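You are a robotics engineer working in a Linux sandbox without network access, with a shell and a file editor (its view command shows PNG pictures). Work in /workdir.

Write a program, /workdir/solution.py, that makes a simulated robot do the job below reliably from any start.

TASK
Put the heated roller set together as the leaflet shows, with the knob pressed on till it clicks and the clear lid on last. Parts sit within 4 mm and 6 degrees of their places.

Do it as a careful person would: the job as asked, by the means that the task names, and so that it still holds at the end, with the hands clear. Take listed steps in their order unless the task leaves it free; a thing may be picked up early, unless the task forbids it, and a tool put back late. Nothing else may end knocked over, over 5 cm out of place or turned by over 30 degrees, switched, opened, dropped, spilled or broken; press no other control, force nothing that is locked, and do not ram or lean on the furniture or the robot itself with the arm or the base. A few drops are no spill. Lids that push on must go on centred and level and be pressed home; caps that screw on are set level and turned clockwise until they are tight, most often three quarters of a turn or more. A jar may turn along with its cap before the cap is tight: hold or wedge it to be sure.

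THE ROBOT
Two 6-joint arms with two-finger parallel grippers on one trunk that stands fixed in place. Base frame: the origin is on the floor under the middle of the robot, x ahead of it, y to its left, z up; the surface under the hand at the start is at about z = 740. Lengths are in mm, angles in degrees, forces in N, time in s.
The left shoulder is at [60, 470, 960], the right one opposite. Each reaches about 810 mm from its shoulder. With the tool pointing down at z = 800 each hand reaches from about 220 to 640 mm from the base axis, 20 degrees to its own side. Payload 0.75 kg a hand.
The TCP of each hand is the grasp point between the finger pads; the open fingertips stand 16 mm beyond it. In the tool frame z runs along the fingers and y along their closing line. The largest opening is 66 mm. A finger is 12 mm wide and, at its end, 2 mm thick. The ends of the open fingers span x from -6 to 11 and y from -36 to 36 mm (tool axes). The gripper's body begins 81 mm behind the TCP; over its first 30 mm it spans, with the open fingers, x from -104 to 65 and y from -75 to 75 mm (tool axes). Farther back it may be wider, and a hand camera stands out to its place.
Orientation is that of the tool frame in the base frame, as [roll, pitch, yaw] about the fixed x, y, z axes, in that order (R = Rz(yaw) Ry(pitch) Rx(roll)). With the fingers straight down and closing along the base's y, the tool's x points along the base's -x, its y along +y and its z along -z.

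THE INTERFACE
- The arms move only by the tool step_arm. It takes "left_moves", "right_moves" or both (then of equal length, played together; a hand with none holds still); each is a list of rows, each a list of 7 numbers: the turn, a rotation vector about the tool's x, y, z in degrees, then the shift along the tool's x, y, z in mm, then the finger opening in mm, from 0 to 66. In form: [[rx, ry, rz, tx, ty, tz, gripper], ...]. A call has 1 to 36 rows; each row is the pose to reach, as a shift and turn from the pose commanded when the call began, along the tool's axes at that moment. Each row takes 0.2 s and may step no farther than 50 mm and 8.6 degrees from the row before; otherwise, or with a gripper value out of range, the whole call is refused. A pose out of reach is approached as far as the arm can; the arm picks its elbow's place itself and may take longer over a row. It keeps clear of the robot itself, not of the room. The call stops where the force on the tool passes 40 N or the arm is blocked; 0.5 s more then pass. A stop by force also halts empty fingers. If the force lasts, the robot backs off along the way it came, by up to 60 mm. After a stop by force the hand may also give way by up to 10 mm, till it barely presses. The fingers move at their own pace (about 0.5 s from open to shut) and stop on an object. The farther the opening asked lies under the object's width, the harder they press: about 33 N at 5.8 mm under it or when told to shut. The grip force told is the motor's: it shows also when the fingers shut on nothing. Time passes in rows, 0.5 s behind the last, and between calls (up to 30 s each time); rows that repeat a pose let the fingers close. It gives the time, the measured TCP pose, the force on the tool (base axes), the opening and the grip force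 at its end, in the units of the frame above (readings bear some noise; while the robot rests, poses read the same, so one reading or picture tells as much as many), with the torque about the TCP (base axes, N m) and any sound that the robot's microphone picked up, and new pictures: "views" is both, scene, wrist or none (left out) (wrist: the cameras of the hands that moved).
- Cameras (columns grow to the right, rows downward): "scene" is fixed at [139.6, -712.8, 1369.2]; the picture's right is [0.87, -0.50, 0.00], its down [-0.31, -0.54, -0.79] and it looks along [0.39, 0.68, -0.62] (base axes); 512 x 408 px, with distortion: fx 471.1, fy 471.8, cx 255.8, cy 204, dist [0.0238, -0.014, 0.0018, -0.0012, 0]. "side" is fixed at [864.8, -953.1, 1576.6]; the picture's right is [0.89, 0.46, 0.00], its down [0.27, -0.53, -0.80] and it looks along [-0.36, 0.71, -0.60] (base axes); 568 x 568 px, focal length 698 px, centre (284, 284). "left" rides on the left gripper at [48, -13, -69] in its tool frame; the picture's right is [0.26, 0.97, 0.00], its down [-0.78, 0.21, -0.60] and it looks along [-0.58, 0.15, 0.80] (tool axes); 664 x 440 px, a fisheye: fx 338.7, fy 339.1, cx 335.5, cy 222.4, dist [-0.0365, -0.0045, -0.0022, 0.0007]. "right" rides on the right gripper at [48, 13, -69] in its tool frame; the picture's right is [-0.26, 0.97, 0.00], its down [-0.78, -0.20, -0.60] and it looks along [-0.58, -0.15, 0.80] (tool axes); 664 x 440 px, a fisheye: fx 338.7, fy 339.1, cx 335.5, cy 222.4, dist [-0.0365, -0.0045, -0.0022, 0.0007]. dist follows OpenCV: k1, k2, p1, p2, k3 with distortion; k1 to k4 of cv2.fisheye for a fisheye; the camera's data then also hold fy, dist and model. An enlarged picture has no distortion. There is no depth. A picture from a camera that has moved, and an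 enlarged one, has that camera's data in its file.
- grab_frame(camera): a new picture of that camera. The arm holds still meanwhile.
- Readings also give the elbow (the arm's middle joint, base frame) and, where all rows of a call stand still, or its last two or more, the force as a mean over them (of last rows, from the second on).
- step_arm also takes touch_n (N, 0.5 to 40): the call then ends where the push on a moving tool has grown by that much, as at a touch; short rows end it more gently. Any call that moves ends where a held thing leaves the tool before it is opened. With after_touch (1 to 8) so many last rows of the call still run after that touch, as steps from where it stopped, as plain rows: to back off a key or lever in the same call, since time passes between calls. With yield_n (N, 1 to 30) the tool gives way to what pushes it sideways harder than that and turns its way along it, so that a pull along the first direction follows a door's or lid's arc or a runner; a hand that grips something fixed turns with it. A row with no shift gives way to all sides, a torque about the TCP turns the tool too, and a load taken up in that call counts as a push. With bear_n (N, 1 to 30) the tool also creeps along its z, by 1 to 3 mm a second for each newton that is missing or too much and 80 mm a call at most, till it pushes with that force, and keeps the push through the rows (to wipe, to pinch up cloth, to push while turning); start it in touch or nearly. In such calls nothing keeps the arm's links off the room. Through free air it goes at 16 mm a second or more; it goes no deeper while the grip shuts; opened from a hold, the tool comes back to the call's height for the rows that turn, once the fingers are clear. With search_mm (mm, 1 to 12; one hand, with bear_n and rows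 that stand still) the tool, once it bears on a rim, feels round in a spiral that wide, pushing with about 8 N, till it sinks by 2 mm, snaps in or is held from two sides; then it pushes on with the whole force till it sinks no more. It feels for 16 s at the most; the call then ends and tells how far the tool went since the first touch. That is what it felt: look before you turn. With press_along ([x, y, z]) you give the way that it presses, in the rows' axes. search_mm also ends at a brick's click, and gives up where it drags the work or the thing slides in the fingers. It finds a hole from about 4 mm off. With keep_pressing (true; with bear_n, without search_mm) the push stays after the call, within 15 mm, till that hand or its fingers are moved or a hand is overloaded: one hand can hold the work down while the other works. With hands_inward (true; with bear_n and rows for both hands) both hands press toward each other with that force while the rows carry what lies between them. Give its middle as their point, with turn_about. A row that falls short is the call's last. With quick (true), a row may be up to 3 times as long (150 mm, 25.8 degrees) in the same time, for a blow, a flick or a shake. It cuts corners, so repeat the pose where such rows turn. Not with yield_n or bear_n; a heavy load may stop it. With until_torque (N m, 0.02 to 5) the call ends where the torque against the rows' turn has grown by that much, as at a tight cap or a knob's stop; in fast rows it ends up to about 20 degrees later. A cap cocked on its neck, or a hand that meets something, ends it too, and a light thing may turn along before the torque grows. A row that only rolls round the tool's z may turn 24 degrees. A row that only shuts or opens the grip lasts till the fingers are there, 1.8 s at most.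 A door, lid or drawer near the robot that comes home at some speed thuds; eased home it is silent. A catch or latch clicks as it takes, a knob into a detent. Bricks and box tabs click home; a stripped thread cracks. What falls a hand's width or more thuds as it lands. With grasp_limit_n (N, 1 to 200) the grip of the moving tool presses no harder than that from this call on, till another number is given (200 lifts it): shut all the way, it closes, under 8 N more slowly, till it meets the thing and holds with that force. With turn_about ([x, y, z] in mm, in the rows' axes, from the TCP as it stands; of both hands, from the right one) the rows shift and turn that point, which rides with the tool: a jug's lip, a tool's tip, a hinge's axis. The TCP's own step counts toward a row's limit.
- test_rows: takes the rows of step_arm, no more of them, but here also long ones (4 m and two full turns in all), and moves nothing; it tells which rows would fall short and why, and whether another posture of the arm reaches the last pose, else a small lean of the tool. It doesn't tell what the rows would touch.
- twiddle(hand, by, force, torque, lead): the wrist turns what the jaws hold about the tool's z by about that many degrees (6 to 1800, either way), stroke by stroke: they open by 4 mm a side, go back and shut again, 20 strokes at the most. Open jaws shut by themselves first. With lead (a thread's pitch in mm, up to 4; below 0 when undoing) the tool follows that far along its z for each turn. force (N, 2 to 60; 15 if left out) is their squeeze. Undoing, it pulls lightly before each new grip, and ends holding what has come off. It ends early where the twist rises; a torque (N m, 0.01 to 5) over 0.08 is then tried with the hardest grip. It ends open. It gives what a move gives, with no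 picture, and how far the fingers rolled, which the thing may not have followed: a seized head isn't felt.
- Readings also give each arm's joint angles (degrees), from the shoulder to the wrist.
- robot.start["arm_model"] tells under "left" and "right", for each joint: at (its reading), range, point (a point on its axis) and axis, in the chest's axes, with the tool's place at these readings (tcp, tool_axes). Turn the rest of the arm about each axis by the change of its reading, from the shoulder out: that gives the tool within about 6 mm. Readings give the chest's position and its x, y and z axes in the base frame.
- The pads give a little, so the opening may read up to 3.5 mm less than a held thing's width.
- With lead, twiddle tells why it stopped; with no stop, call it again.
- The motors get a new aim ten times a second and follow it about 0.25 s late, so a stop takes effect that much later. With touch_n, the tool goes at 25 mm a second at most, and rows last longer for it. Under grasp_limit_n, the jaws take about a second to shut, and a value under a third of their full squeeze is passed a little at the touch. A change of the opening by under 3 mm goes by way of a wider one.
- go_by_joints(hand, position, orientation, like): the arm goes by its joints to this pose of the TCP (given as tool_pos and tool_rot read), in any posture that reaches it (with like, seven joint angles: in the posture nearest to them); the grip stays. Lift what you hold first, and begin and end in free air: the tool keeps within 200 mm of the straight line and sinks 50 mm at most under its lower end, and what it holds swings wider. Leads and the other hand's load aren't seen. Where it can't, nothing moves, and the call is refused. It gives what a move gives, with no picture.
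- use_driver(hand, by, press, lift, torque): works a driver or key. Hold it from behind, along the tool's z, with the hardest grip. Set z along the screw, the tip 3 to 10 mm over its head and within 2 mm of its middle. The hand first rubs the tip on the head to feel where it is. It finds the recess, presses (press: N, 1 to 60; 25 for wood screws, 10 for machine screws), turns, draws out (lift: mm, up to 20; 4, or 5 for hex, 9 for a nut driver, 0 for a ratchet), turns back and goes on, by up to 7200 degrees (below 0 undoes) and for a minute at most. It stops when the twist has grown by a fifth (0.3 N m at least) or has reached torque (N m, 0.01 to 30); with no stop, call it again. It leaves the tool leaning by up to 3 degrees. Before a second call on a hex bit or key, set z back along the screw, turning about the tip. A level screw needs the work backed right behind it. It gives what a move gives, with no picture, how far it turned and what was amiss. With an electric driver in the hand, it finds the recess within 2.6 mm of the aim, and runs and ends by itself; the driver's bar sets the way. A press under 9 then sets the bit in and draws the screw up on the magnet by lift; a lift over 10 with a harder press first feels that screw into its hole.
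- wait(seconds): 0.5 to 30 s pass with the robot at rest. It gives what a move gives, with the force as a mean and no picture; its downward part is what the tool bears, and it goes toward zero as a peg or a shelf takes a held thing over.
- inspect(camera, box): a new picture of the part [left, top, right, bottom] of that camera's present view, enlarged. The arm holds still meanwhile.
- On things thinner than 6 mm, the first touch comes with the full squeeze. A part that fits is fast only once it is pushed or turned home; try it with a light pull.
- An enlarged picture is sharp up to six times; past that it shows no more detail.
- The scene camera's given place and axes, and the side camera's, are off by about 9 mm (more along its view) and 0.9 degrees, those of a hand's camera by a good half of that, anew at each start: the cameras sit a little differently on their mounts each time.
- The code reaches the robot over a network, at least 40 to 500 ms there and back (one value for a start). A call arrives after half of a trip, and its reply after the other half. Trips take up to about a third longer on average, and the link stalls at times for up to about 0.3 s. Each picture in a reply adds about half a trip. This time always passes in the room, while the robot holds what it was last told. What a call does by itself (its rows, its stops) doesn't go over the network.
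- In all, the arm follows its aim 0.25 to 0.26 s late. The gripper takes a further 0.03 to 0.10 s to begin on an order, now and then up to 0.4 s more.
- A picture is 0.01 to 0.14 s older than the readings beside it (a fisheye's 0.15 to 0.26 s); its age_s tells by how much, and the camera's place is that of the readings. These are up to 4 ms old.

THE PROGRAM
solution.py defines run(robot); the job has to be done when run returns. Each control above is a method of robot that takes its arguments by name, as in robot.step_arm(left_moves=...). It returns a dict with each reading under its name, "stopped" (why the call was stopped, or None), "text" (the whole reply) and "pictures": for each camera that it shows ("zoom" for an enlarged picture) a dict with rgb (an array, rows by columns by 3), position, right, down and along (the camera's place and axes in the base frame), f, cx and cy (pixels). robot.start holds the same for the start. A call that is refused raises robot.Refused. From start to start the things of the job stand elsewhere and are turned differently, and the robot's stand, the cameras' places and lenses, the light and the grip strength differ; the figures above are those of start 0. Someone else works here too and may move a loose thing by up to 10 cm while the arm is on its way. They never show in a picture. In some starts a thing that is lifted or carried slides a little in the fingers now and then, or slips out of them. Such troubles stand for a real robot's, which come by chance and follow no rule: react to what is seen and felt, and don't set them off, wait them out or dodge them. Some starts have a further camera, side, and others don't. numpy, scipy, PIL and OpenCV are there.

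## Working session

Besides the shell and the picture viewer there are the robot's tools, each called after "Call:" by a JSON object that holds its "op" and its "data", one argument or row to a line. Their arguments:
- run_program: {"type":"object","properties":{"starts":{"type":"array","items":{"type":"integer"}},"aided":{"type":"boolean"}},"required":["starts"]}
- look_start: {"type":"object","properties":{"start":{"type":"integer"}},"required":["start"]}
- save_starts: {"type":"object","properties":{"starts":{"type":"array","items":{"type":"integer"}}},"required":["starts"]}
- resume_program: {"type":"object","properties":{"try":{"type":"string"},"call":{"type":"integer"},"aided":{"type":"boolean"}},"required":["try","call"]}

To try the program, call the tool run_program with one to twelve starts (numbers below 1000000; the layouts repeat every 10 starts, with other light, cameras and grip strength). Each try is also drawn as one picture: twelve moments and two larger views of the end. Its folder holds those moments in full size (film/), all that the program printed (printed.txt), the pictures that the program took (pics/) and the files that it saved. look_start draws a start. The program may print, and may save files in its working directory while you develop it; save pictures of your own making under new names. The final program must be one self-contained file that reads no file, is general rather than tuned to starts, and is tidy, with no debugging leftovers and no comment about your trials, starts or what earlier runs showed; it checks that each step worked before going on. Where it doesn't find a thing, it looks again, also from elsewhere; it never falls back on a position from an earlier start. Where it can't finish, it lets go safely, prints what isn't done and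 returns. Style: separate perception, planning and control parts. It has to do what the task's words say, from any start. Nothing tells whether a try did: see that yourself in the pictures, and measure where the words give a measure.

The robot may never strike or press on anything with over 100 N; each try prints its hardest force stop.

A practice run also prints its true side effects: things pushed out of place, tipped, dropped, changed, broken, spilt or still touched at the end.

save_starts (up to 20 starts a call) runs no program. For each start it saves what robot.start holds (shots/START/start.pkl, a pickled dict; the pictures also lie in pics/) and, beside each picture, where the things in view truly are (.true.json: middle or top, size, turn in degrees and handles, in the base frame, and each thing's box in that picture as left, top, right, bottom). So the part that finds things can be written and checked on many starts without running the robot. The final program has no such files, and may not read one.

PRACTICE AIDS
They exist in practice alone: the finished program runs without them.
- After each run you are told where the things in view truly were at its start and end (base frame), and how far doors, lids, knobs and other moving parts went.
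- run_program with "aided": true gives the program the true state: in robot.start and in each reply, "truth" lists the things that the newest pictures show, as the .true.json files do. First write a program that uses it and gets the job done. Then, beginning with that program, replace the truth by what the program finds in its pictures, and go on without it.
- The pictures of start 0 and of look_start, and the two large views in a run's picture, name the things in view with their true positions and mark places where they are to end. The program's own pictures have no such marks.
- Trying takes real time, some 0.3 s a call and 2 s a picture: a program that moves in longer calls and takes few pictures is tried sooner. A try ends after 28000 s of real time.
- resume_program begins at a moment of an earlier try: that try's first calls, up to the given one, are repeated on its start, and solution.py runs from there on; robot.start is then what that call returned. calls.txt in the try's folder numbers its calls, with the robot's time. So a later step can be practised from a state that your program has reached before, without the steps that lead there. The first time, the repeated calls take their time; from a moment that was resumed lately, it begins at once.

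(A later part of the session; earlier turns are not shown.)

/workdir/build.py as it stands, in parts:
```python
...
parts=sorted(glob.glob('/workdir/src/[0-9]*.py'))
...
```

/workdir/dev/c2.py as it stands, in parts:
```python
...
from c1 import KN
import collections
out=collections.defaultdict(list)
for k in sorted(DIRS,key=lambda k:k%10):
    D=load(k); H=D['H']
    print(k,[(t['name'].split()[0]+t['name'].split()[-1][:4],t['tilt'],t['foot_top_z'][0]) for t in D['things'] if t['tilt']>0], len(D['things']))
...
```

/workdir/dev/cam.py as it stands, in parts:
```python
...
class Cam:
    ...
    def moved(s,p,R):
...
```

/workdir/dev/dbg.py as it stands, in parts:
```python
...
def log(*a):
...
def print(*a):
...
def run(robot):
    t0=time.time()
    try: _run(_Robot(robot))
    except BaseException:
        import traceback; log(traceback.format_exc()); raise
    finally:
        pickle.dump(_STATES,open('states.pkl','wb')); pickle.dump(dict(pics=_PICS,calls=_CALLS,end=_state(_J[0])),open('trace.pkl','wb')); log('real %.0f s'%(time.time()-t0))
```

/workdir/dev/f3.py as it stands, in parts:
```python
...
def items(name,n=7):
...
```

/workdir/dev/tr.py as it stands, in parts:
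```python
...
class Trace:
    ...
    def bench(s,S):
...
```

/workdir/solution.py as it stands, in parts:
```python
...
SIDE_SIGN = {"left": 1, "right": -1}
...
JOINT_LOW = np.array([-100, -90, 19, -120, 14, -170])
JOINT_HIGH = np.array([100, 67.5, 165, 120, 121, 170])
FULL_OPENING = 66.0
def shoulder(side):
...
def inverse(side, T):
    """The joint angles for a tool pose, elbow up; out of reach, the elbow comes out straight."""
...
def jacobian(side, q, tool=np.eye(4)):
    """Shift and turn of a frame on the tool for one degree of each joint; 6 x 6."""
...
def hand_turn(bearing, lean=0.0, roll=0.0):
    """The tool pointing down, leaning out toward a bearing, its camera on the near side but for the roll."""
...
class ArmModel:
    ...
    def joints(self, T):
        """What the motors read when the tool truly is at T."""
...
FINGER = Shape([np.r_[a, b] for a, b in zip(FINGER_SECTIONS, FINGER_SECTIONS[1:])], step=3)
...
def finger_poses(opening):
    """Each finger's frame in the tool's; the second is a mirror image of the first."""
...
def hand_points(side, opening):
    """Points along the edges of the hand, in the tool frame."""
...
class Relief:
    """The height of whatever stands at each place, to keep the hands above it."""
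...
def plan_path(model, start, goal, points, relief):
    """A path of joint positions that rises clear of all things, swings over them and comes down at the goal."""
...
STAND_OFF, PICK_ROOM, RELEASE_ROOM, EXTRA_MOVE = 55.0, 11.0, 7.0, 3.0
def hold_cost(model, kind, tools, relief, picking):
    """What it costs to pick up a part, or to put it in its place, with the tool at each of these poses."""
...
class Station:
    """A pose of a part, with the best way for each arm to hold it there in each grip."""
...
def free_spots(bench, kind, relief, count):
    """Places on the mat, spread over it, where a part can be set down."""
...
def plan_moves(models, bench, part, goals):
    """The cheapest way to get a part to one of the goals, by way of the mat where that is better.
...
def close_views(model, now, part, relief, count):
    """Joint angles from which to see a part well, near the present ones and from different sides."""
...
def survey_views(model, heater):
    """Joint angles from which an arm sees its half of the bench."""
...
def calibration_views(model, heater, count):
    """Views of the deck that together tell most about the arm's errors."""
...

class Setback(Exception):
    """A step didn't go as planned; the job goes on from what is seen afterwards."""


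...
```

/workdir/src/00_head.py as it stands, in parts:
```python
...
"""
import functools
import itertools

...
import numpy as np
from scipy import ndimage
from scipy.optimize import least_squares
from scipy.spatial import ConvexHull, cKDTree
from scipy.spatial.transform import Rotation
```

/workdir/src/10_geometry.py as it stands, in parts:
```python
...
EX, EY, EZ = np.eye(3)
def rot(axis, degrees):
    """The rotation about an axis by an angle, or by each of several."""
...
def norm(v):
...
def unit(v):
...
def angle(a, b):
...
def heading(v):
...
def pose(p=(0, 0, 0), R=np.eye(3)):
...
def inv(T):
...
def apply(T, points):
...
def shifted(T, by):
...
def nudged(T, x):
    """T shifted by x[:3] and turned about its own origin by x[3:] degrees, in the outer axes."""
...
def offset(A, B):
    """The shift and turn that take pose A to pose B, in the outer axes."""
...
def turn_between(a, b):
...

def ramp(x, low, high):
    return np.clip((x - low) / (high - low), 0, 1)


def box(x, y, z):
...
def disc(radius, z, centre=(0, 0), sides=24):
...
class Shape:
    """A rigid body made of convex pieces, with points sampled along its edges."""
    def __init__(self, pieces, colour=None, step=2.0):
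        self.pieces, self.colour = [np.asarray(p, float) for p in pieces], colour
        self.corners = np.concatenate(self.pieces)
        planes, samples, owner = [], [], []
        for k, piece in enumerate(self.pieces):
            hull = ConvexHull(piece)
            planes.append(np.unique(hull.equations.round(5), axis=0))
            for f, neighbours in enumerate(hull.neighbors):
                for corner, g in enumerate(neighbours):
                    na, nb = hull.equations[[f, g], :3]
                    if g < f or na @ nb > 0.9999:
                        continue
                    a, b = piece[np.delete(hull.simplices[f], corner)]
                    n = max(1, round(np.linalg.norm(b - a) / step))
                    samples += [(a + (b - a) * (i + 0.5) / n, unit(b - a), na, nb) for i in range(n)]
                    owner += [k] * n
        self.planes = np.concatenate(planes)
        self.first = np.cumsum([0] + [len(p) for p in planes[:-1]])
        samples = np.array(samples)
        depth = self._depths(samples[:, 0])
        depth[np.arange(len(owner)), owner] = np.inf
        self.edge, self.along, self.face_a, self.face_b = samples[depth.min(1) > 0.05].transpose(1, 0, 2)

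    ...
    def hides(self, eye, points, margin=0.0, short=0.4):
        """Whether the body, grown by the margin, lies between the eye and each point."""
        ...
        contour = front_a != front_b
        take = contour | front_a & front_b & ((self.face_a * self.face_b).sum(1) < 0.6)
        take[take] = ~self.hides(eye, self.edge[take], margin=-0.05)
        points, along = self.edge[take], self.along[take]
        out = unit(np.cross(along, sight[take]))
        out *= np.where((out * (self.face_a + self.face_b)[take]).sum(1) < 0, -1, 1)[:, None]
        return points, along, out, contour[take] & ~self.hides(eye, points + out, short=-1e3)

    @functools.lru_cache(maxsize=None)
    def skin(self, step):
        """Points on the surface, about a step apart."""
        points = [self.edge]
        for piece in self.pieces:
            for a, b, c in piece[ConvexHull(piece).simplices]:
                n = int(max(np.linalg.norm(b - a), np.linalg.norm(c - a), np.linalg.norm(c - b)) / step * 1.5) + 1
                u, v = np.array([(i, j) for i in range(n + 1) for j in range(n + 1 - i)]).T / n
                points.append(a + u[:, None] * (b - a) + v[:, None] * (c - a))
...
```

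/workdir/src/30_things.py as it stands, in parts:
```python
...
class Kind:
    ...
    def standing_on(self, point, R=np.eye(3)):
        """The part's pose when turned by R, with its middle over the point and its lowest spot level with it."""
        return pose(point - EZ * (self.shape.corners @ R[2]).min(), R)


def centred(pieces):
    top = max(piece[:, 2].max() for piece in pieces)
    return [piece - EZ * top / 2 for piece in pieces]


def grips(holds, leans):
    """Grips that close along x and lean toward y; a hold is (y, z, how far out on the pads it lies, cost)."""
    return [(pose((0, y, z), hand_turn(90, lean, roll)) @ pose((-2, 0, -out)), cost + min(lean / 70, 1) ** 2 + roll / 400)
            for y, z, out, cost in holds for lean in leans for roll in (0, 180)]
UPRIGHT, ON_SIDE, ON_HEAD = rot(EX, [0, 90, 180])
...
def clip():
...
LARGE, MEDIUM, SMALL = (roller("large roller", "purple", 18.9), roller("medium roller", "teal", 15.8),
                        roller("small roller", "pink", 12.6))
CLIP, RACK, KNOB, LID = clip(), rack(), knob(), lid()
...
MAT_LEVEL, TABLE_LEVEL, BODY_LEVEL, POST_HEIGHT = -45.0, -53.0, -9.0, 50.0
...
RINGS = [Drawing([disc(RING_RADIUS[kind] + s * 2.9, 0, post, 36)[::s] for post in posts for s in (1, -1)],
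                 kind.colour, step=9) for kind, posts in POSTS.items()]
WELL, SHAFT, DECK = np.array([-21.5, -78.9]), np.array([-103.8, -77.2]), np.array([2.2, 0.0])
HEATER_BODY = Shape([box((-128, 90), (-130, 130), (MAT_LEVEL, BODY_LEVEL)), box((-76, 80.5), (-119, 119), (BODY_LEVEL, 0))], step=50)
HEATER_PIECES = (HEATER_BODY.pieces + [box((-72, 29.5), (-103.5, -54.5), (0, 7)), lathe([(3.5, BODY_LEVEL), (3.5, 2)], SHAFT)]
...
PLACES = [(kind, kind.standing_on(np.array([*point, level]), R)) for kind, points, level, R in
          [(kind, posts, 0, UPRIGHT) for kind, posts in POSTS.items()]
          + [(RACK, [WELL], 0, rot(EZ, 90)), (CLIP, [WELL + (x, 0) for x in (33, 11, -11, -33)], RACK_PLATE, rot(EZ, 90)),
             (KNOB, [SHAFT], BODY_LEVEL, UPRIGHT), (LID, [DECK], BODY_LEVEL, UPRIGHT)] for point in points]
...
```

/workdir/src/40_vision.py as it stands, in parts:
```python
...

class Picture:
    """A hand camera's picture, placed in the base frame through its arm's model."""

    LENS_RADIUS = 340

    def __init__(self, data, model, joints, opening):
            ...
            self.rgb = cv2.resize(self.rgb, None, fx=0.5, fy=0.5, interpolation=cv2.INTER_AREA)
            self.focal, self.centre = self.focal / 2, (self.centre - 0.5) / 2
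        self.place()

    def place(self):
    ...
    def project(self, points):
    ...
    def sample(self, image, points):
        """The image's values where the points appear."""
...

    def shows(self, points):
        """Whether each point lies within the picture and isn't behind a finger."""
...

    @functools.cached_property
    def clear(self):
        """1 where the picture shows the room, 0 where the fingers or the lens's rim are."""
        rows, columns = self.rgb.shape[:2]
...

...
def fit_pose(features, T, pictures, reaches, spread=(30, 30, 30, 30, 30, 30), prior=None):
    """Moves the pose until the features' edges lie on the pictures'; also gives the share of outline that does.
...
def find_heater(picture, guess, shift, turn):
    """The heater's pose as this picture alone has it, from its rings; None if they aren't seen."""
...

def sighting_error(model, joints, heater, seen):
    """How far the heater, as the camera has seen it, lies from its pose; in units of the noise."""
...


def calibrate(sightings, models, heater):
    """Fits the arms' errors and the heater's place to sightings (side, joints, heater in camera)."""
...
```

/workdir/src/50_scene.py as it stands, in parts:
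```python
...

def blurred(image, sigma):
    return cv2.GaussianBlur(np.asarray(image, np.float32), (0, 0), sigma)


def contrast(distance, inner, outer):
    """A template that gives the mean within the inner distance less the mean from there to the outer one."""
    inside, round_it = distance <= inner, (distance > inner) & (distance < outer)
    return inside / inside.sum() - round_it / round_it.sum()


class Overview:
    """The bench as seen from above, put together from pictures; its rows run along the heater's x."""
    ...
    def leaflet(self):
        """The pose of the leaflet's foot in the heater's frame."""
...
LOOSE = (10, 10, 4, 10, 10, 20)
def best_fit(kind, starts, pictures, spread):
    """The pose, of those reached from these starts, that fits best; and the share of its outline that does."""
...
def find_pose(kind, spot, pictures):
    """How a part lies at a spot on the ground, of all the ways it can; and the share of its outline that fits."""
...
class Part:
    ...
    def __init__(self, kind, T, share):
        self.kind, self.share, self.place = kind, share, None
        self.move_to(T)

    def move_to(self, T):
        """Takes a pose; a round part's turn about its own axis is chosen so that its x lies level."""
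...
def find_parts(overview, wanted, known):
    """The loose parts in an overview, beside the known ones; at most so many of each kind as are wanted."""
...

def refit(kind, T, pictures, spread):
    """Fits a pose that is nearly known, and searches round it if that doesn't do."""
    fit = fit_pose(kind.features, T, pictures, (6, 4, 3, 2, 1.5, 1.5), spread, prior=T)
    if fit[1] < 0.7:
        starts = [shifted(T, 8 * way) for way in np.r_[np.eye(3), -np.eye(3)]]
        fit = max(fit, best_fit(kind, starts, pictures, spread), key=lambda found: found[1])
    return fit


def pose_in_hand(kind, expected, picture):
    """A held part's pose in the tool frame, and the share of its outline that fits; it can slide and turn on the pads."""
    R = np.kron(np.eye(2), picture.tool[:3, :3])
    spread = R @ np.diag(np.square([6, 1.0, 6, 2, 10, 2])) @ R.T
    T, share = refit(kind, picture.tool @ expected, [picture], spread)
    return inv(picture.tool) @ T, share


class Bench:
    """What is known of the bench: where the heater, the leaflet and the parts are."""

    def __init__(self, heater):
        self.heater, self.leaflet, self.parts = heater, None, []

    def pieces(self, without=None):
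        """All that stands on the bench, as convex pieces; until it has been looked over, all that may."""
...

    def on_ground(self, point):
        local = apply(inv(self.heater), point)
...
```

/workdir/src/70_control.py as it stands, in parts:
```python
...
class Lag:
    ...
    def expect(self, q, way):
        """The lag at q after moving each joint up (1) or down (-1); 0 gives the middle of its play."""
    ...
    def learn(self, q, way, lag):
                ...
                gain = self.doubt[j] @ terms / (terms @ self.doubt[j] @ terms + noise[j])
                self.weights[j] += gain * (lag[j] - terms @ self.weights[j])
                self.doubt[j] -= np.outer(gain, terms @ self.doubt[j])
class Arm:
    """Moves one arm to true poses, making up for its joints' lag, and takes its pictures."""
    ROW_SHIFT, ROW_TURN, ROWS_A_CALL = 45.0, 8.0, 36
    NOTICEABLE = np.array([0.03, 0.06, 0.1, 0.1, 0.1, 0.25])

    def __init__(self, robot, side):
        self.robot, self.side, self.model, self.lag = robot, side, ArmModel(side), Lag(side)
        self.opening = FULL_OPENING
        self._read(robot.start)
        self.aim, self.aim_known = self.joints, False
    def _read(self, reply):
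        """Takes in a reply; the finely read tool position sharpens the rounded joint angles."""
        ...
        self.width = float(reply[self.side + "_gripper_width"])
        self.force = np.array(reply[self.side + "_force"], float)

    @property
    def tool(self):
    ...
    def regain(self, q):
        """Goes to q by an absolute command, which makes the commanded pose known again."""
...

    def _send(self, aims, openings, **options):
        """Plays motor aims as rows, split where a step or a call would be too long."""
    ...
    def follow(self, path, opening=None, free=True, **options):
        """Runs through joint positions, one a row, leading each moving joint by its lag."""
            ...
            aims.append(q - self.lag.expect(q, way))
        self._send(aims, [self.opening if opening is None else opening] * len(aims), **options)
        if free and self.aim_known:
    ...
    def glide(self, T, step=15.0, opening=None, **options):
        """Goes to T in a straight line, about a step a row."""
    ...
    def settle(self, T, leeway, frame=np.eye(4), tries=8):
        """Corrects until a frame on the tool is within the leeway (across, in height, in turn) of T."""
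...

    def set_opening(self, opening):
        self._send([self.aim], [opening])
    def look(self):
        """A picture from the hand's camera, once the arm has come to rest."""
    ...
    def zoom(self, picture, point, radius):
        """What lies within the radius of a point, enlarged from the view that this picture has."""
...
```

View /workdir/dev/m.png

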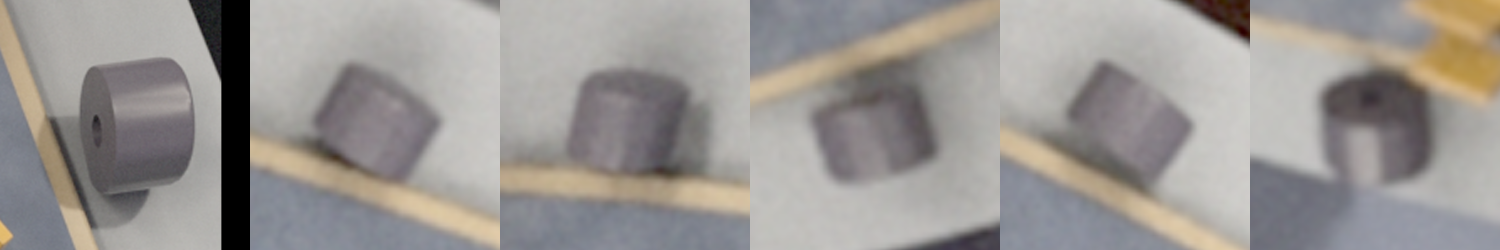

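```bash
cd /workdir && python3 - <<'E'
def sub(f,a,b,n=1):
    s=open(f).read(); assert s.count(a)>=1,(f,a); open(f,'w').write(s.replace(a,b) if n==0 else s.replace(a,b,n))
def cut(f,a,b,new):
    s=open(f).read(); i=s.index(a); j=s.index(b,i) if b else len(s); open(f,'w').write(s[:i]+new+s[j:])
sub('src/00_head.py','import functools\n','import collections\nimport copy\nimport functools\n')
sub('src/00_head.py','from scipy import ndimage\n','')
sub('src/00_head.py','ConvexHull, cKDTree','ConvexHull')
cut('src/10_geometry.py','\n    @functools.lru_cache',None,'\n\n')
sub('src/10_geometry.py','def ramp(','''def unspun(T, like):
    """T, turned about its own z until it is as near to another pose as it gets."""
    return pose(T[:3, 3], turn_between(like[:3, 2], T[:3, 2]) @ like[:3, :3])


def ramp(''')
# things
sub('src/30_things.py','np.array([2.2, 0.0])','np.array([2.7, 0.0])')
sub('src/30_things.py','box((-76, 80.5), (-119, 119), (BODY_LEVEL, 0))], step=50)','box((-75.4, 81.2), (-118.8, 118.8), (BODY_LEVEL, 0))], step=50)\nDECK_EDGE = Shape([box((-75.4, 81.2), (-118.8, 118.8), (BODY_LEVEL, -0.9))], step=7)')
sub('src/30_things.py','''        return pose(point - EZ * (self.shape.corners @ R[2]).min(), R)
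''','''        return pose(point - EZ * (self.shape.corners @ R[2]).min(), R)

    def foot(self, T):
        """The frame under the part's middle, level with its lowest spot."""
        return shifted(T, EZ * (self.shape.corners @ T[2, :3]).min())

    def misfit(self, T, place):
        """How far a pose is from a place: across, in height and in turn."""
        turns = [angle(T[:3, 2], twin[:3, 2]) if self.round else norm(offset(T, twin)[3:]) for twin in place @ self.twins]
        return np.array([norm(T[:2, 3] - place[:2, 3]), abs(T[2, 3] - place[2, 3]), min(turns)])
''')
# vision
sub('src/40_vision.py','''            self.focal, self.centre = self.focal / 2, (self.centre - 0.5) / 2
''','''            self.focal, self.centre = self.focal / 2, (self.centre - 0.5) / 2
        self.evened, self.screens = evened(self.rgb), []
''')
cut('src/40_vision.py','''
    @functools.cached_property
    def evened''','\n\nTINTS','')
sub('src/40_vision.py','class Picture:','''def blurred(image, sigma):
    return cv2.GaussianBlur(np.asarray(image, np.float32), (0, 0), sigma)


def evened(rgb):
    """The colours over the brightness round about, so that edges in light and shade compare."""
    rgb = blurred(rgb, 0.6)
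    return rgb / (blurred(rgb.mean(-1), 6) + 20)[..., None]


class Picture:''')
cut('src/50_scene.py','def blurred','def contrast','')
cut('src/40_vision.py','    def shows(','    @functools.cached_property','''    def behind(self, parts):
        """The same picture, with what these parts hide left out of account."""
        picture = copy.copy(self)
        picture.screens = [part for part in parts if part.kind is not LID]
        return picture

    def shows(self, points):
        """Whether each point lies within the picture and isn't behind a finger or a screening part."""
        pixels = self.project(points)
        inside = (pixels > 1).all(1) & (pixels < np.array(self.rgb.shape[1::-1]) - 2).all(1)
        if self.fisheye is not None:
            inside &= norm(pixels - self.centre) < self.LENS_RADIUS
        for finger in finger_poses(self.opening):
            back = inv(self.tool @ finger)
            inside[inside] = ~FINGER.hides(apply(back, self.eye), apply(back, points[inside]), 1.0)
        sights = unit(points - self.eye)
        for part in self.screens:
            back, near = inv(part.pose), inside & (norm(np.cross(sights, part.middle - self.eye)) < part.kind.radius)
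            inside[near] = ~part.kind.shape.hides(apply(back, self.eye), apply(back, points[near]), short=2.0)
        return inside

''')
sub('src/40_vision.py','def sighting_error','''def refit_heater(picture, heater):
    """The heater's pose as one picture has it, if it is about where it was and enough of it shows; else None."""
    T, share = fit_pose(RINGS + [DECK_EDGE], heater, [picture], (6, 4, 3, 2, 1.5, 1.5), (2, 2, 0.7, 0.2, 0.2, 0.7))
    return T if share > 0.45 else None


def sighting_error''')
# scene
cut('src/50_scene.py','def refit(','def pose_in_hand','''def refit(kind, T, pictures, spread):
    """Fits a pose that is nearly known, and searches round it if that doesn't do."""
    fit = fit_pose(kind.features, T, pictures, (6, 4, 3, 2, 1.5, 1.5), spread, prior=T)
    if fit[1] < 0.7:
        starts = [shifted(T, 8 * way) for way in np.r_[np.eye(3), -np.eye(3)]]
        fit = max((fit[0], fit[1] + 0.1), best_fit(kind, starts, pictures, spread), key=lambda found: found[1])
    return unspun(fit[0], T) if kind.round else fit[0], fit[1]


def knob_pose(T, pictures):
    """The knob's pose from close views: it may stand askew, and only its hole tells its ends apart."""
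    tilts = [turn_between(EZ, EZ + 0.45 * way) for way in disc(1, 0, sides=6)]
    T, share = best_fit(KNOB, [T] + [pose(T[:3, 3], R) for R in KNOB.rests[:7] + tilts], pictures, LOOSE)
    hole_on_top = 0.0
    for picture, end in itertools.product(pictures, (1, -1)):
        hole, face = (apply(T, disc(radius, end * KNOB.height / 2)) for radius in (1.8, 7.5))
        facing = ramp(end * T[:3, 2] @ unit(picture.eye - hole[0]), 0.25, 0.6) * picture.shows(face).all()
        darkness = 1 - picture.sample(picture.rgb, hole).mean() / max(1, picture.sample(picture.rgb, face).mean())
        hole_on_top += end * facing * np.clip(darkness - 0.1, -0.1, 0.2)
    return refit(KNOB, T @ pose(R=ON_HEAD) if hole_on_top > 0 else T, pictures, LOOSE)


''')
sub('src/50_scene.py','''    def on_ground(self, point):''','''    def others(self, part=None):
        return [other for other in self.parts if other is not part]

    def loose(self, kind):
        return [part for part in self.parts if part.kind is kind and part.place is None]

    def missing(self):
        """How many parts of each kind aren't known of."""
        return {kind: sum(k is kind for k, _ in PLACES) - sum(part.kind is kind for part in self.parts)
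                for kind in (LARGE, MEDIUM, SMALL, CLIP, RACK, LID, KNOB)}

    def open_places(self):
        return [place for place in range(len(PLACES)) if all(part.place != place for part in self.parts)]

    def pose_of(self, place):
        """Where a part has to go; the clips' places go with the rack as it lies."""
        kind, T = PLACES[place]
        for rack in self.parts:
            if kind is CLIP and rack.kind is RACK and rack.place is not None:
                off = offset(self.pose_of(rack.place), rack.pose)
                return shifted(self.heater @ T, off[:3] * (1, 1, 0))
        return self.heater @ T

    def move_heater(self, heater):
        """Takes a new pose of the heater, and of the parts in it."""
        heater = pose((*heater[:2, 3], self.heater[2, 3]), rot(EZ, heading(heater[:3, 0])))
        for part in self.parts:
            if part.place is not None:
                part.move_to(heater @ inv(self.heater) @ part.pose)
        self.heater = heater

    def on_ground(self, point):''')
# control
sub('src/70_control.py','self.weights[j] += gain * (lag[j] - terms @ self.weights[j])','self.weights[j] += gain * np.clip(lag[j] - terms @ self.weights[j], -0.8, 0.8)')
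sub('src/70_control.py','''    NOTICEABLE = np''','''    STIFFNESS = np.array([0.75, 4.6, 4.0, 0.25, 0.75, 0.2])  # N m a degree
    NOTICEABLE = np''')
sub('src/70_control.py','''        self.force = np.array(reply[self.side + "_force"], float)
''','''        self.force = np.array(reply[self.side + "_force"], float)
        self.clicked |= any(sound in str(reply.get("heard")) for sound in ("snap", "click"))
''')
sub('src/70_control.py','self.opening = FULL_OPENING\n','self.opening, self.clicked = FULL_OPENING, False\n')
sub('src/70_control.py','''    def _send(self''','''    def come_free(self):
        """After a stop: rises a little, and makes the commanded pose known again."""
        up = self.tool[2, :3]
        rows = [[0, 0, 0, *(height * up).tolist(), self.opening] for height in (6, 14, 22, 28)]
        self._read(self.robot.step_arm(**{self.side + "_moves": rows}))
        self.regain(np.clip(self.joints - self.lag.expect(self.joints, np.zeros(6)), JOINT_LOW, JOINT_HIGH))

    def _send(self''')
sub('src/70_control.py','''    def set_opening''','''    def bear(self, frame, force):
        """Pushes straight down through a frame on the tool with about this force, and with none sideways."""
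        q, lever = self.joints, np.degrees(jacobian(self.side, self.joints, frame)[2]) / 1000
        way = np.sign(self.model.joints(shifted(self.tool, -EZ)) - q) * (force > 0)
        aim = q - self.lag.expect(q, way) - force * lever / self.STIFFNESS
        self._send(np.linspace(self.aim, aim, 4)[1:], [self.opening] * 3)

    def set_opening''')
E
cat > src/80_job.py <<'E'
# ======================================================================================
# The job
# ======================================================================================

class Setback(Exception):
    """A step didn't go as planned; the job goes on from what is seen afterwards."""


class Job:
    """Decides what to do next from what is known of the bench, does it and checks it."""

    TRIES = 4
    SEATED = np.array([3.2, 2.6, 4.5])

    def __init__(self, robot):
        self.arms = [Arm(robot, side) for side in SIDE_SIGN]
        self.models = [arm.model for arm in self.arms]
        self.bench = Bench(pose((560, 60, 793)))
        self.out, self.held, self.in_hand = set(self.arms), None, None
        self.setbacks = collections.Counter()

    # Getting about

    def relief(self):
        return Relief(self.bench.pieces(without=self.held))

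    def travel(self, arm, q, opening=None):
        """Takes an arm over all things to these joint angles, with the other arm out of the way."""
        for other in self.out - {arm}:
            self.park(other)
        self.out.add(arm)
        self.swing(arm, q, opening)

    def swing(self, arm, q, opening=None):
        points = hand_points(arm.side, arm.width)
        if opening is not None:
            points = np.r_[points, hand_points(arm.side, opening)]
        if self.held:
            points = np.r_[points, apply(self.in_hand, self.held.kind.shape.edge)]
        path = plan_path(arm.model, arm.joints, q, points, self.relief())
        arm.follow(path, None if opening is None else np.where(np.arange(len(path)) < len(path) // 2, arm.opening, opening))

    def park(self, arm):
        self.swing(arm, inverse(arm.side, pose((280, 420 * SIDE_SIGN[arm.side], 1050), hand_turn(0))))
        self.out.discard(arm)

    # Looking

    def get_bearings(self):
        """Finds the heater, and measures both arms against it."""
        for arm in self.arms:
            arm.regain(arm.joints)
        sightings, pictures, models = [], [], {model.side: model for model in self.models}

        def sight(arm, q, shift, turn):
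            self.travel(arm, q)
            pictures.append(arm.look())
            T = find_heater(pictures[-1], self.bench.heater, shift, turn)
            if T is not None:
                sightings.append((arm.side, arm.joints, inv(pictures[-1].pose) @ T))
                self.bench.heater = calibrate(sightings, models, self.bench.heater)

        sight(self.arms[0], inverse("left", pose((400, 100, 1040), hand_turn(0))), 120, 30)
        for arm in self.arms:
            for q in calibration_views(arm.model, self.bench.heater, 10):
                sight(arm, q, 50, 6)
            pictures += self.survey(arm)
        for picture in pictures:
            picture.place()
        overview = Overview(pictures, self.bench.heater)
        self.bench.leaflet = overview.leaflet()
        self.bench.parts = find_parts(overview, self.bench.missing(), [])

    def survey(self, arm):
        pictures = []
        for q in survey_views(arm.model, self.bench.heater):
            self.travel(arm, q, FULL_OPENING)
            pictures.append(arm.look())
        return pictures

    def take_stock(self):
        """Looks over the whole bench and finds the loose parts anew."""
        pictures = [picture for arm in sorted(self.arms, key=lambda arm: arm not in self.out) for picture in self.survey(arm)]
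        placed = [part for part in self.bench.parts if part.place is not None]
        self.bench.parts = placed
        self.bench.parts = find_parts(Overview(pictures, self.bench.heater), self.bench.missing(), placed)
        print('stock', '; '.join('%s t%.0f %.2f' % (p, angle(p.pose[:3, 2], EZ), p.share) for p in self.bench.parts if p.place is None))

    def close_ups(self, part, count):
        """Enlarged pictures of a part from different sides, by the arm that sees it best."""
        arm = min(self.arms, key=lambda arm: norm(part.middle - shoulder(arm.side)) - 100 * (arm in self.out))
        pictures = []
        for q in close_views(arm.model, arm.joints, part, self.relief(), count):
            self.travel(arm, q, FULL_OPENING)
            picture = arm.look()
            pictures.append(picture if part.kind is LID else arm.zoom(picture, part.middle, part.kind.radius + 20))
        return [picture.behind(self.bench.others(part)) for picture in pictures]

    def examine(self, part):
        """Makes sure of how a loose part lies."""
        pictures = self.close_ups(part, 3)
        if pictures:
            fits = [knob_pose(part.pose, pictures) if part.kind is KNOB else refit(part.kind, part.pose, pictures, LOOSE)]
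            if fits[0][1] < 0.75 and part.kind is not KNOB:
                fits.append(find_pose(part.kind, pose(self.bench.on_ground(part.middle), part.pose[:3, :3]), pictures))
            T, part.share = max(fits, key=lambda fit: fit[1])
            print('examined', part, offset(part.pose, T), 't%.0f %.2f' % (angle(T[:3, 2], EZ), part.share))
            part.move_to(T)
        part.examined = True
        if part.share < 0.5:
            raise Setback("the %s isn't as it seemed" % part)

    def local_shift(self, picture):
        """What takes places on the heater to where this picture has them; follows the heater if it has moved."""
        seen = refit_heater(picture.behind(self.bench.parts), self.bench.heater)
        if seen is None:
            print('  heater not seen')
            return np.eye(4)
        off = offset(self.bench.heater, seen)
        print('  heater', off)
        self.bench.move_heater(nudged(self.bench.heater, off * ramp(np.hypot(norm(off[:2]), 1.5 * off[5]), 0.5, 3)))
        return seen @ inv(self.bench.heater)

    def check_hold(self, arm):
        """Measures how the held part lies in the fingers; gives the picture."""
        kind, picture = self.held.kind, arm.look()
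        if arm.width < kind.grip_width - 2.5 - kind.grip_width / 10:
            raise Setback("the %s has slipped out" % kind.name)
        T, share = pose_in_hand(kind, self.in_hand, picture)
        print("  hold", offset(self.in_hand, T), "%.2f w %.1f" % (share, arm.width))
        if share > 0.45:
            self.in_hand = T
        self.held.move_to(arm.tool @ self.in_hand)
        return picture

    def check_place(self, arm, part, place):
        """Looks whether a part that has been let go sits in its place."""
        picture = arm.look()
        shift = self.local_shift(picture)
        target = shift @ self.bench.pose_of(place)
        T, share = refit(part.kind, shift @ part.pose, [picture.behind(self.bench.others(part))], (2, 2, 2, 3, 3, 4))
        T = inv(shift) @ T
        misfit = part.kind.misfit(T, self.bench.pose_of(place))
        print("  left", misfit, "%.2f" % share)
        if share < 0.6 or (misfit > self.SEATED).any():
            T, share = refit(part.kind, part.pose, self.close_ups(part, 2), LOOSE)
            misfit = part.kind.misfit(T, self.bench.pose_of(place))
            print("  left again", misfit, "%.2f" % share)
        part.move_to(T)
        if share < 0.5 or (misfit > self.SEATED).any():
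            raise Setback("the %s doesn't sit in its place" % part)
        part.place = place

    # Handling

    def pick(self, arm, part, tool):
        """Takes a part with the tool at this pose; doesn't if it lies otherwise than was planned for."""
        kind, before = part.kind, part.pose
        self.travel(arm, arm.model.joints(tool @ pose(-STAND_OFF * EZ)), kind.grip_width + PICK_ROOM)
        T, share = refit(kind, before, [arm.look().behind(self.bench.others(part))], (8, 8, 1.5, 4, 4, 12))
        off = offset(before, T)
        print("pick", part, arm.side, "lean %.0f" % angle(tool[:3, 2], -EZ), off, "%.2f" % share)
        if share < 0.55:
            raise Setback("the %s isn't there" % part)
        part.move_to(T)
        if norm(off[:3]) > 5 or norm(off[3:]) > 10:
            return False
        tool = T @ inv(before) @ tool
        arm.glide(tool @ pose(-22 * EZ))
        arm.settle(tool @ pose(-22 * EZ), (1.5, 1.5, 1.5))
        arm.glide(tool, 8)
        arm.settle(tool, (1.0, 1.2, 1.5), tries=3)
        arm.set_opening(0)
        print("  width %.1f" % arm.width, offset(tool, arm.tool))
        if abs(arm.width - kind.grip_width + 1) > 1.5 + kind.grip_width / 8:
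            arm.set_opening(kind.grip_width + PICK_ROOM)
            raise Setback("the fingers missed the %s" % part)
        self.held, self.in_hand = part, inv(arm.tool) @ T
        arm.glide(shifted(arm.tool, 30 * EZ), free=False)
        self.check_hold(arm)
        return True

    def lower(self, arm, target, entry):
        """Lines the held part up over a pose and lowers it there; gives how far above it has stuck."""
        foot = self.held.kind.foot(target)
        frame = self.in_hand @ inv(target) @ foot
        arm.glide(shifted(foot, EZ * (entry + 3.5)) @ inv(frame), 8)
        arm.settle(shifted(foot, EZ * (entry + 3.5)), (0.5, 1.2, 0.8), frame)
        print("  over", offset(shifted(foot, EZ * (entry + 3.5)), arm.tool @ frame), arm.joints[2].round())
        height = entry + 3.5
        for aim in (entry - 6, 0.5, -3):
            if height > max(aim, 0) + 1.8 and aim > -3.5:
                arm.glide(shifted(foot, EZ * max(aim, -3)) @ inv(frame), 8, free=False)
                height = (arm.tool @ frame)[2, 3] - foot[2, 3]
                print("  at %.0f" % aim, offset(foot, arm.tool @ frame))
                if height > aim + 5.5:
                    break
        return height

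    def press_home(self, arm):
        """Pushes the held knob down, harder and harder, until it clicks."""
        arm.clicked = False
        for force in (6, 12, 16, 20, 24, 28):
            arm.bear(self.in_hand, force)
            print("  press", force, offset(self.bench.pose_of(KNOB_PLACE), arm.tool @ self.in_hand)[:3], arm.force)
            if arm.clicked:
                break
        arm.bear(self.in_hand, 0)
        print("  relax", offset(self.bench.pose_of(KNOB_PLACE), arm.tool @ self.in_hand)[:3], arm.force)
        return arm.clicked

    def let_go(self, arm):
        part, self.held = self.held, None
        arm.set_opening(part.kind.grip_width + RELEASE_ROOM)
        arm.glide(shifted(arm.tool, 45 * EZ), 10, free=False)

    def best_pose(self, arm, poses, picking):
        """Of these poses of the held part and their twins, the one that the arm reaches best, and its cost."""
        options = (np.array(poses)[:, None] @ self.held.kind.twins).reshape(-1, 4, 4)
        cost = hold_cost(arm.model, self.held.kind, options @ inv(self.in_hand), self.relief(), picking)
        return options[cost.argmin()], cost.min()

    def insert(self, arm, place):
        """Puts the held part into its place; gives up, still holding it, if it won't go in."""
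        part, kind = self.held, self.held.kind
        for aside in np.r_[np.zeros((2, 3)), disc(1.5, 0, sides=3)]:
            for _ in range(3):
                target, cost = self.best_pose(arm, [self.bench.pose_of(place)], False)
                if not np.isfinite(cost):
                    return False
                hover, before, turn = shifted(target, EZ * (kind.entry + 12)), self.in_hand, inv(self.bench.pose_of(place)) @ target
                if norm(offset(arm.tool @ before, hover)[:2]) < 5 and norm(offset(arm.tool @ before, hover)[3:]) < 5:
                    arm.glide(hover @ inv(before), 10, free=False)
                else:
                    self.travel(arm, arm.model.joints(hover @ inv(before)))
                shift = self.local_shift(self.check_hold(arm))
                if norm(offset(before, self.in_hand) / (4, 4, 4, 6, 6, 6)) < 1:
                    break
            target = shift @ self.bench.pose_of(place) @ turn
            height = self.lower(arm, shifted(target, aside), kind.entry)
            if height < 2.8 if kind is not KNOB else height < 6 and self.press_home(arm):
                part.move_to(self.bench.pose_of(place))
                self.let_go(arm)
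                self.check_place(arm, part, place)
                return True
            print("  JAM %.1f" % height)
        arm.glide(hover @ inv(self.in_hand), 10, free=False)
        return False

    def set_down(self, arm, planned=None):
        """Stands the held part on the mat: as planned if that can still be done, else wherever it can."""
        part, kind = self.held, self.held.kind
        target, cost = self.best_pose(arm, [planned], True) if planned is not None else (None, np.inf)
        spots = free_spots(self.bench, kind, self.relief(), 12)
        for turns in ([R for R in kind.rests if R[2, 2] > 0.9], kind.rests):
            if cost > 8 and spots:
                target, cost = self.best_pose(arm, [kind.standing_on(spot, R) for spot in spots for R in turns], True)
        self.travel(arm, arm.model.joints(shifted(target, 15 * EZ) @ inv(self.in_hand)))
        self.check_hold(arm)
        self.lower(arm, target, 3)
        part.move_to(target)
        self.let_go(arm)

    # The steps in their order

    def fill(self, place):
        """Gets a part into this place, moving it to a better spot first where that is needed."""
        kind = PLACES[place][0]
        for _ in range(8):
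            goal = Station(self.models, kind, self.bench.pose_of(place), self.relief(), False)
            plans = [(*plan_moves(self.models, self.bench, part, [goal]), part) for part in self.bench.loose(kind)]
            if not plans:
                raise Setback("no %s is to be seen" % kind.name)
            cost, move, part = min(plans, key=lambda plan: plan[0])
            if not part.examined and (kind is KNOB or part.share < 0.75 or not np.isfinite(cost)):
                self.examine(part)
                continue
            if not np.isfinite(cost):
                raise Setback("the %s can't be got at" % part)
            arm, tool, end = self.arms[move[0]], move[1], move[2]
            print('plan', place, '%.1f' % cost, 'direct' if end is goal else 'via')
            if self.pick(arm, part, tool):
                if end is goal and self.insert(arm, place):
                    return
                self.set_down(arm, None if end is goal else end.pose)
        raise Setback("the %s won't go into its place" % kind.name)

    def next_place(self):
        """The leaflet's next place; of those for one kind, the farthest first."""
        vacant = self.bench.open_places()
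        kinds = [PLACES[place][0] for place in vacant]
        ready = [place for place, kind in zip(vacant, kinds) if self.setbacks[place] < self.TRIES
                 and not (kind is CLIP and RACK in kinds) and not (kind is LID and len(vacant) > 1)]
        ready = [place for place in ready if PLACES[place][0] is PLACES[ready[0]][0]]
        return max(ready, key=lambda place: min(norm(self.bench.pose_of(place)[:3, 3] - shoulder(side)) for side in SIDE_SIGN), default=None)

    def recover(self):
        """Frees the arms and the hands after a setback."""
        for arm in self.arms:
            if not arm.aim_known:
                arm.come_free()
        for arm in self.out if self.held else ():
            if arm.width > self.held.kind.grip_width - 2.5 - self.held.kind.grip_width / 10:
                self.set_down(arm)
            else:
                self.bench.parts.remove(self.held)
                self.held = None

    def assemble(self):
        upset = False
        while (place := self.next_place()) is not None:
            try:
                if upset:
                    self.recover()
                    self.take_stock()
                upset = False
                self.fill(place)
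            except (Setback, Stopped) as trouble:
                print("SETBACK:", place, trouble)
                self.setbacks[place] += 1
                upset = True

    def finish(self):
        self.recover()
        for arm in list(self.out):
            self.park(arm)


def run(robot):
    job = Job(robot)
    job.get_bearings()
    job.assemble()
    job.finish()
    undone = collections.Counter(PLACES[place][0].name for place in job.bench.open_places())
    print("Not in place: " + ", ".join("%d x %s" % item[::-1] for item in undone.items()) if undone else "The set is put together.")
E
python3 - <<'E'
def sub(f,a,b):
    s=open(f).read(); assert s.count(a)>=1,(f,a); open(f,'w').write(s.replace(a,b,1))
import os; os.chdir('/workdir')
sub('src/70_control.py','self._send(aims, [self.opening if opening is None else opening] * len(aims), **options)','self._send(aims, np.broadcast_to(self.opening if opening is None else opening, len(aims)).tolist(), **options)')
sub('src/50_scene.py','self.kind, self.share, self.place = kind, share, None','self.kind, self.share, self.place, self.examined = kind, share, None, False')
sub('src/80_job.py','class Setback','KNOB_PLACE = len(PLACES) - 2\n\n\nclass Setback')
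sub('dev/dbg.py',"log('real %.0f s'%(time.time()-t0))","log('real %.0f s'%(time.time()-t0))\n        L=open('log.txt').read(); builtins.print('setbacks',L.count('SETBACK'),'jams',L.count('JAM'),L.split('\\n')[-3][-90:],L.split('\\n')[-2])")
E
python3 build.py dev/dbg.py && python3 -c "import ast;ast.parse(open('solution.py').read())" && cd dev && python3 -c "import sol"
```

```text
(no output)
```

Call:
{"op": "run_program", "data": {
  "starts": [2,3]
}}

```text
start 2: the program ran to its end; ended at 1139 s after 578 calls; force stops 0; side effects: none; picture: runs/018_start2/film.png
truly, at the start (base frame, mm): large hair roller middle [328.0, -348.0, 771.0], turned -53.0 degrees; large hair roller middle [315.0, -124.0, 771.0], turned 48.0 degrees; large hair roller middle [397.0, -127.0, 779.0], turned -47.0 degrees; large hair roller middle [518.0, -157.0, 779.0], turned 168.0 degrees; medium hair roller middle [561.0, -386.0, 771.0], turned 136.0 degrees; medium hair roller middle [639.0, -198.0, 779.0], turned -106.0 degrees; medium hair roller middle [500.0, -234.0, 779.0], turned 34.0 degrees; small hair roller middle [389.0, -352.0, 771.0], turned -138.0 degrees; small hair roller middle [507.0, -101.0, 779.0], turned -144.0 degrees; small hair roller middle [605.0, -270.0, 779.0], turned 73.0 degrees; clip rack middle [344.0, 157.0, 761.0], turned -102.0 degrees; claw clip middle [303.0, 377.0, 759.0], turned 80.0 degrees; claw clip middle [353.0, 14.0, 767.0], turned 134.0 degrees; claw clip middle [311.0, -64.0, 759.0], turned 60.0 degrees; claw clip middle [321.0, 67.0, 759.0], turned 3.0 degrees; clear heater lid middle [567.0, 429.0, 800.0], turned -105.0 degrees
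truly, at the end (base frame, mm): large hair roller middle [619.0, 98.0, 824.0], turned 7.0 degrees; large hair roller middle [621.0, -19.0, 824.0], turned 19.0 degrees; large hair roller middle [620.0, 40.0, 824.0], turned 13.0 degrees; large hair roller middle [620.0, 155.0, 824.0], turned -133.0 degrees; medium hair roller middle [568.0, 53.0, 824.0], turned 76.0 degrees; medium hair roller middle [567.0, 159.0, 824.0], turned -31.0 degrees; medium hair roller middle [567.0, 105.0, 824.0], turned -70.0 degrees; small hair roller middle [517.0, 158.0, 824.0], turned 177.0 degrees; small hair roller middle [517.0, 106.0, 824.0], turned -114.0 degrees; small hair roller middle [517.0, 52.0, 824.0], turned 145.0 degrees; clip rack middle [546.0, -12.0, 806.0], turned -90.0 degrees; claw clip middle [512.0, -12.0, 818.0], turned -90.0 degrees; claw clip middle [536.0, -13.0, 818.0], turned -91.0 degrees; claw clip middle [579.0, -11.0, 818.0], turned -89.0 degrees; claw clip middle [557.0, -13.0, 818.0], turned -90.0 degrees; clear heater lid middle [569.0, 69.0, 836.0], turned 90.0 degrees
setbacks 0 jams 1 [578 p126] The set is put together. [578 p126] real 868 s

start 3: the program ran to its end; ended at 1353 s after 685 calls; force stops 0; side effects: none; picture: runs/018_start3/film.png
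truly, at the start (base frame, mm): large hair roller middle [393.0, 101.0, 779.0], turned 172.0 degrees; large hair roller middle [533.0, -378.0, 758.0], turned -9.0 degrees; large hair roller middle [517.0, -262.0, 779.0], turned -57.0 degrees; large hair roller middle [316.0, -263.0, 771.0], turned 28.0 degrees; medium hair roller middle [613.0, -317.0, 779.0], turned 94.0 degrees; medium hair roller middle [322.0, 71.0, 771.0], turned 79.0 degrees; medium hair roller middle [418.0, -420.0, 771.0], turned 77.0 degrees; small hair roller middle [425.0, -264.0, 779.0], turned 26.0 degrees; small hair roller middle [386.0, -152.0, 779.0], turned 72.0 degrees; small hair roller middle [594.0, -227.0, 779.0], turned 74.0 degrees; clip rack middle [383.0, -17.0, 761.0], turned 0.0 degrees; claw clip middle [312.0, 425.0, 759.0], turned -149.0 degrees; claw clip middle [374.0, 422.0, 767.0], turned 81.0 degrees; claw clip middle [314.0, -92.0, 759.0], turned -146.0 degrees; claw clip middle [321.0, 123.0, 759.0], turned -100.0 degrees; clear heater lid middle [545.0, 338.0, 800.0], turned 0.0 degrees
truly, at the end (base frame, mm): large hair roller middle [620.0, 39.0, 824.0], turned -83.0 degrees; large hair roller middle [621.0, -18.0, 824.0], turned -137.0 degrees; large hair roller middle [620.0, 97.0, 824.0], turned 34.0 degrees; large hair roller middle [620.0, 155.0, 824.0], turned 57.0 degrees; medium hair roller middle [566.0, 159.0, 824.0], turned -41.0 degrees; medium hair roller middle [567.0, 52.0, 824.0], turned -147.0 degrees; medium hair roller middle [567.0, 106.0, 824.0], turned 79.0 degrees; small hair roller middle [516.0, 159.0, 824.0], turned 71.0 degrees; small hair roller middle [517.0, 106.0, 824.0], turned 116.0 degrees; small hair roller middle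 [518.0, 53.0, 824.0], turned 59.0 degrees; clip rack middle [546.0, -12.0, 806.0], turned -90.0 degrees; claw clip middle [513.0, -13.0, 818.0], turned 89.0 degrees; claw clip middle [557.0, -13.0, 818.0], turned 90.0 degrees; claw clip middle [579.0, -12.0, 818.0], turned 90.0 degrees; claw clip middle [535.0, -12.0, 818.0], turned 89.0 degrees; clear heater lid middle [569.0, 69.0, 836.0], turned -90.0 degrees
setbacks 1 jams 4 [685 p153] The set is put together. [685 p153] real 1060 s
```

```bash
cd /workdir && grep -B7 -A1 "JAM\|SETBACK" runs/018_start*/log.txt -h | cut -c1-170; grep -h -A22 "examined knob" runs/018_start2/log.txt | cut -c1-150
```

```text
[375 p89] pick rack at [341 158 761] left lean 38 [ 0.8 -1.3  0.8 -0.7  0.4  0.1] 0.94
[378 p89]   width 2.7 [ 0.8 -1.6 -0.2 -0.3  0.2  0.2]
[380 p90]   hold [-0.9 -1.1  0.2  0.2 -0.7 -0.5] 0.97 w 2.7
[382 p91]   hold [ 0.2  0.  -0.2 -0.6  0.   0.1] 0.99 w 2.7
[382 p91]   heater [-0.2  0.4  0.3  0.   0.1  0.1]
[391 p91]   over [ 0.8 -0.9  1.7  0.1  0.2 -0. ] 33.0
[392 p91]   at 2 [ 1.9 -1.3  8.7 -0.3 -0.2  0.1]
[392 p91]   JAM 8.7
[394 p92]   hold [ 0.  -0.   0.   0.1  0.   0. ] 0.99 w 2.7
--
[439 p102]   hold [ 2.2 -0.3 -1.6  0.3 -1.   0.5] 0.85 w 3.0
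[442 p103]   hold [ 0.2  0.1  0.  -0.8 -0.4  0.4] 0.97 w 3.0
[442 p103]   heater [ 0.6  0.2  0.2 -0.   0.1 -0. ]
[447 p103]   over [ 0.  -0.2 -1.1 -0.1  0.2 -0.1] 52.0
[448 p103]   at 2 [ 0.9  0.   5.9  0.4 -0.4 -0.2]
[449 p103]   at 0 [ 1.   0.2  5.9  0.1 -0.2 -0.2]
[450 p103]   at -3 [ 1.5  0.1  5.7  0.  -0.7 -0.2]
[450 p103]   JAM 5.7
[452 p104]   hold [ 0.2  0.1  0.1 -0.4  0.6  0.1] 0.92 w 3.0
[452 p104]   heater [ 0.3  0.3  0.1 -0.   0.1 -0.1]
[460 p104]   over [-0.1  0.2  0.3  0.1 -0.  -0. ] 52.0
[461 p104]   at 2 [ 2.4  0.7  6.8  0.5 -0.4 -0. ]
[462 p104]   at 0 [ 2.6  0.5  6.6  0.5 -0.5 -0.1]
[462 p104]   JAM 6.6
[464 p105]   hold [-0.  -0.1 -0.1 -0.1 -0.1  0.2] 0.83 w 3.0
[464 p105]   heater [ 0.4  0.2  0.2 -0.   0.1 -0.1]
[470 p105]   over [-0.2  0.3  0.3  0.2 -0.2 -0.2] 52.0
[471 p105]   at 2 [ 0.7  2.4  7.6  0.8 -0.5  0. ]
[471 p105]   JAM 7.6
[473 p106]   hold [ 0.1  0.  -0.   0.1  0.3 -0. ] 0.91 w 3.0
[473 p106]   heater [ 0.3  0.2  0.3 -0.1  0.  -0.1]
[478 p106]   over [-0.1  0.2  0.   0.2 -0.  -0.1] 52.0
[479 p106]   at 2 [ 1.3  2.3  7.5  0.8 -0.5 -0.1]
[479 p106]   JAM 7.5
[481 p107]   hold [-0.1 -0.   0.   0.1 -0.2  0.1] 0.87 w 3.0
--
[585 p126]   heater [-0.5 -0.3 -0.3 -0.   0.1 -0. ]
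[594 p126]   over [ 1.1 -0.7  3.6  0.2 -0.1 -0.2] 38.0
[595 p126]   at 14 [ 1.2 -0.  17.5 -0.1 -0.4 -0. ]
[596 p126]   at 0 [ 1.6  0.2  4.2 -0.1 -0.4  0.2]
[597 p126]   at -3 [ 1.6 -0.6  1.1  0.  -0.3 -0.2]
[600 p127]   heater [-0.4 -0.4 -0.1 -0.1  0.1  0. ]
[600 p127]   left [1.6 0.9 0.7] 0.84
[600 p127] SETBACK: 15 no knob is to be seen
[625 p139] stock lid at [543 336 799] t0 0.83; knob at [441 452 756] t1 0.56
[525 p118] examined knob at [393 274 757] [ 0.4 -0.2  1.5 -5.7 -0.6  6.9] t3 0.79
[525 p118] plan 15 0.1 direct
[527 p119] pick knob at [393 274 759] left lean 19 [-0.2 -1.1 -0.5  0.3  0.5 -0. ] 0.98
[530 p119]   width 25.5 [ 0.7  0.6 -0.8  0.1 -0.1  0.1]
[532 p120]   hold [-0.7 -0.4  1.3 -0.1 -2.7  0.1] 1.00 w 25.5
[535 p121]   hold [ 0.3  0.1 -0.4 -0.4 -1.1  0.1] 0.91 w 25.5
[535 p121]   heater [-0.2 -0.6 -0.   0.   0.  -0.2]
[544 p121]   over [ 0.9 -0.3  0.8 -0.1 -0.2  0.2] 54.0
[545 p121]   at 5 [ 1.4 -0.2  5.8  0.  -0.2  0.1]
[546 p121]   at 0 [ 1.   0.2  1.3  0.1 -0.2  0.1]
[547 p121] TEXT heard: snap
[547 p121]   press 6 [ 0.8 -0.1 -0.2] [-0.2 -1.7  5.5]
[548 p121]   relax [ 0.5 -0.2 -0.2] [-0.3  2.1 -3.4]
[551 p122]   heater [-0.  -0.7  0.3 -0.   0.1 -0.2]
[551 p122]   left [0.5 1.1 0.7] 0.98
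[551 p122] plan 16 0.6 direct
[554 p123] pick lid at [564 431 800] left lean 51 [-0.2  1.8  0.2 -0.1 -0.1  0.1] 0.83
[557 p123]   width 13.6 [ 0.3  0.2 -0.4  0.2 -0.  -0. ]
[559 p124]   hold [-0.1  0.5 -0.4  0.5 -0.   0.1] 0.78 w 13.6
[562 p125]   hold [-0.2  0.2  0.4 -0.4  0.1  0.1] 0.80 w 13.6
[562 p125]   heater not seen
[571 p125]   over [-0.2  0.2  0.   0.3  0.2 -0. ] 48.0
[572 p125]   at 64 [-0.4  0.3 65.   0.3  0.1  0.1]
```

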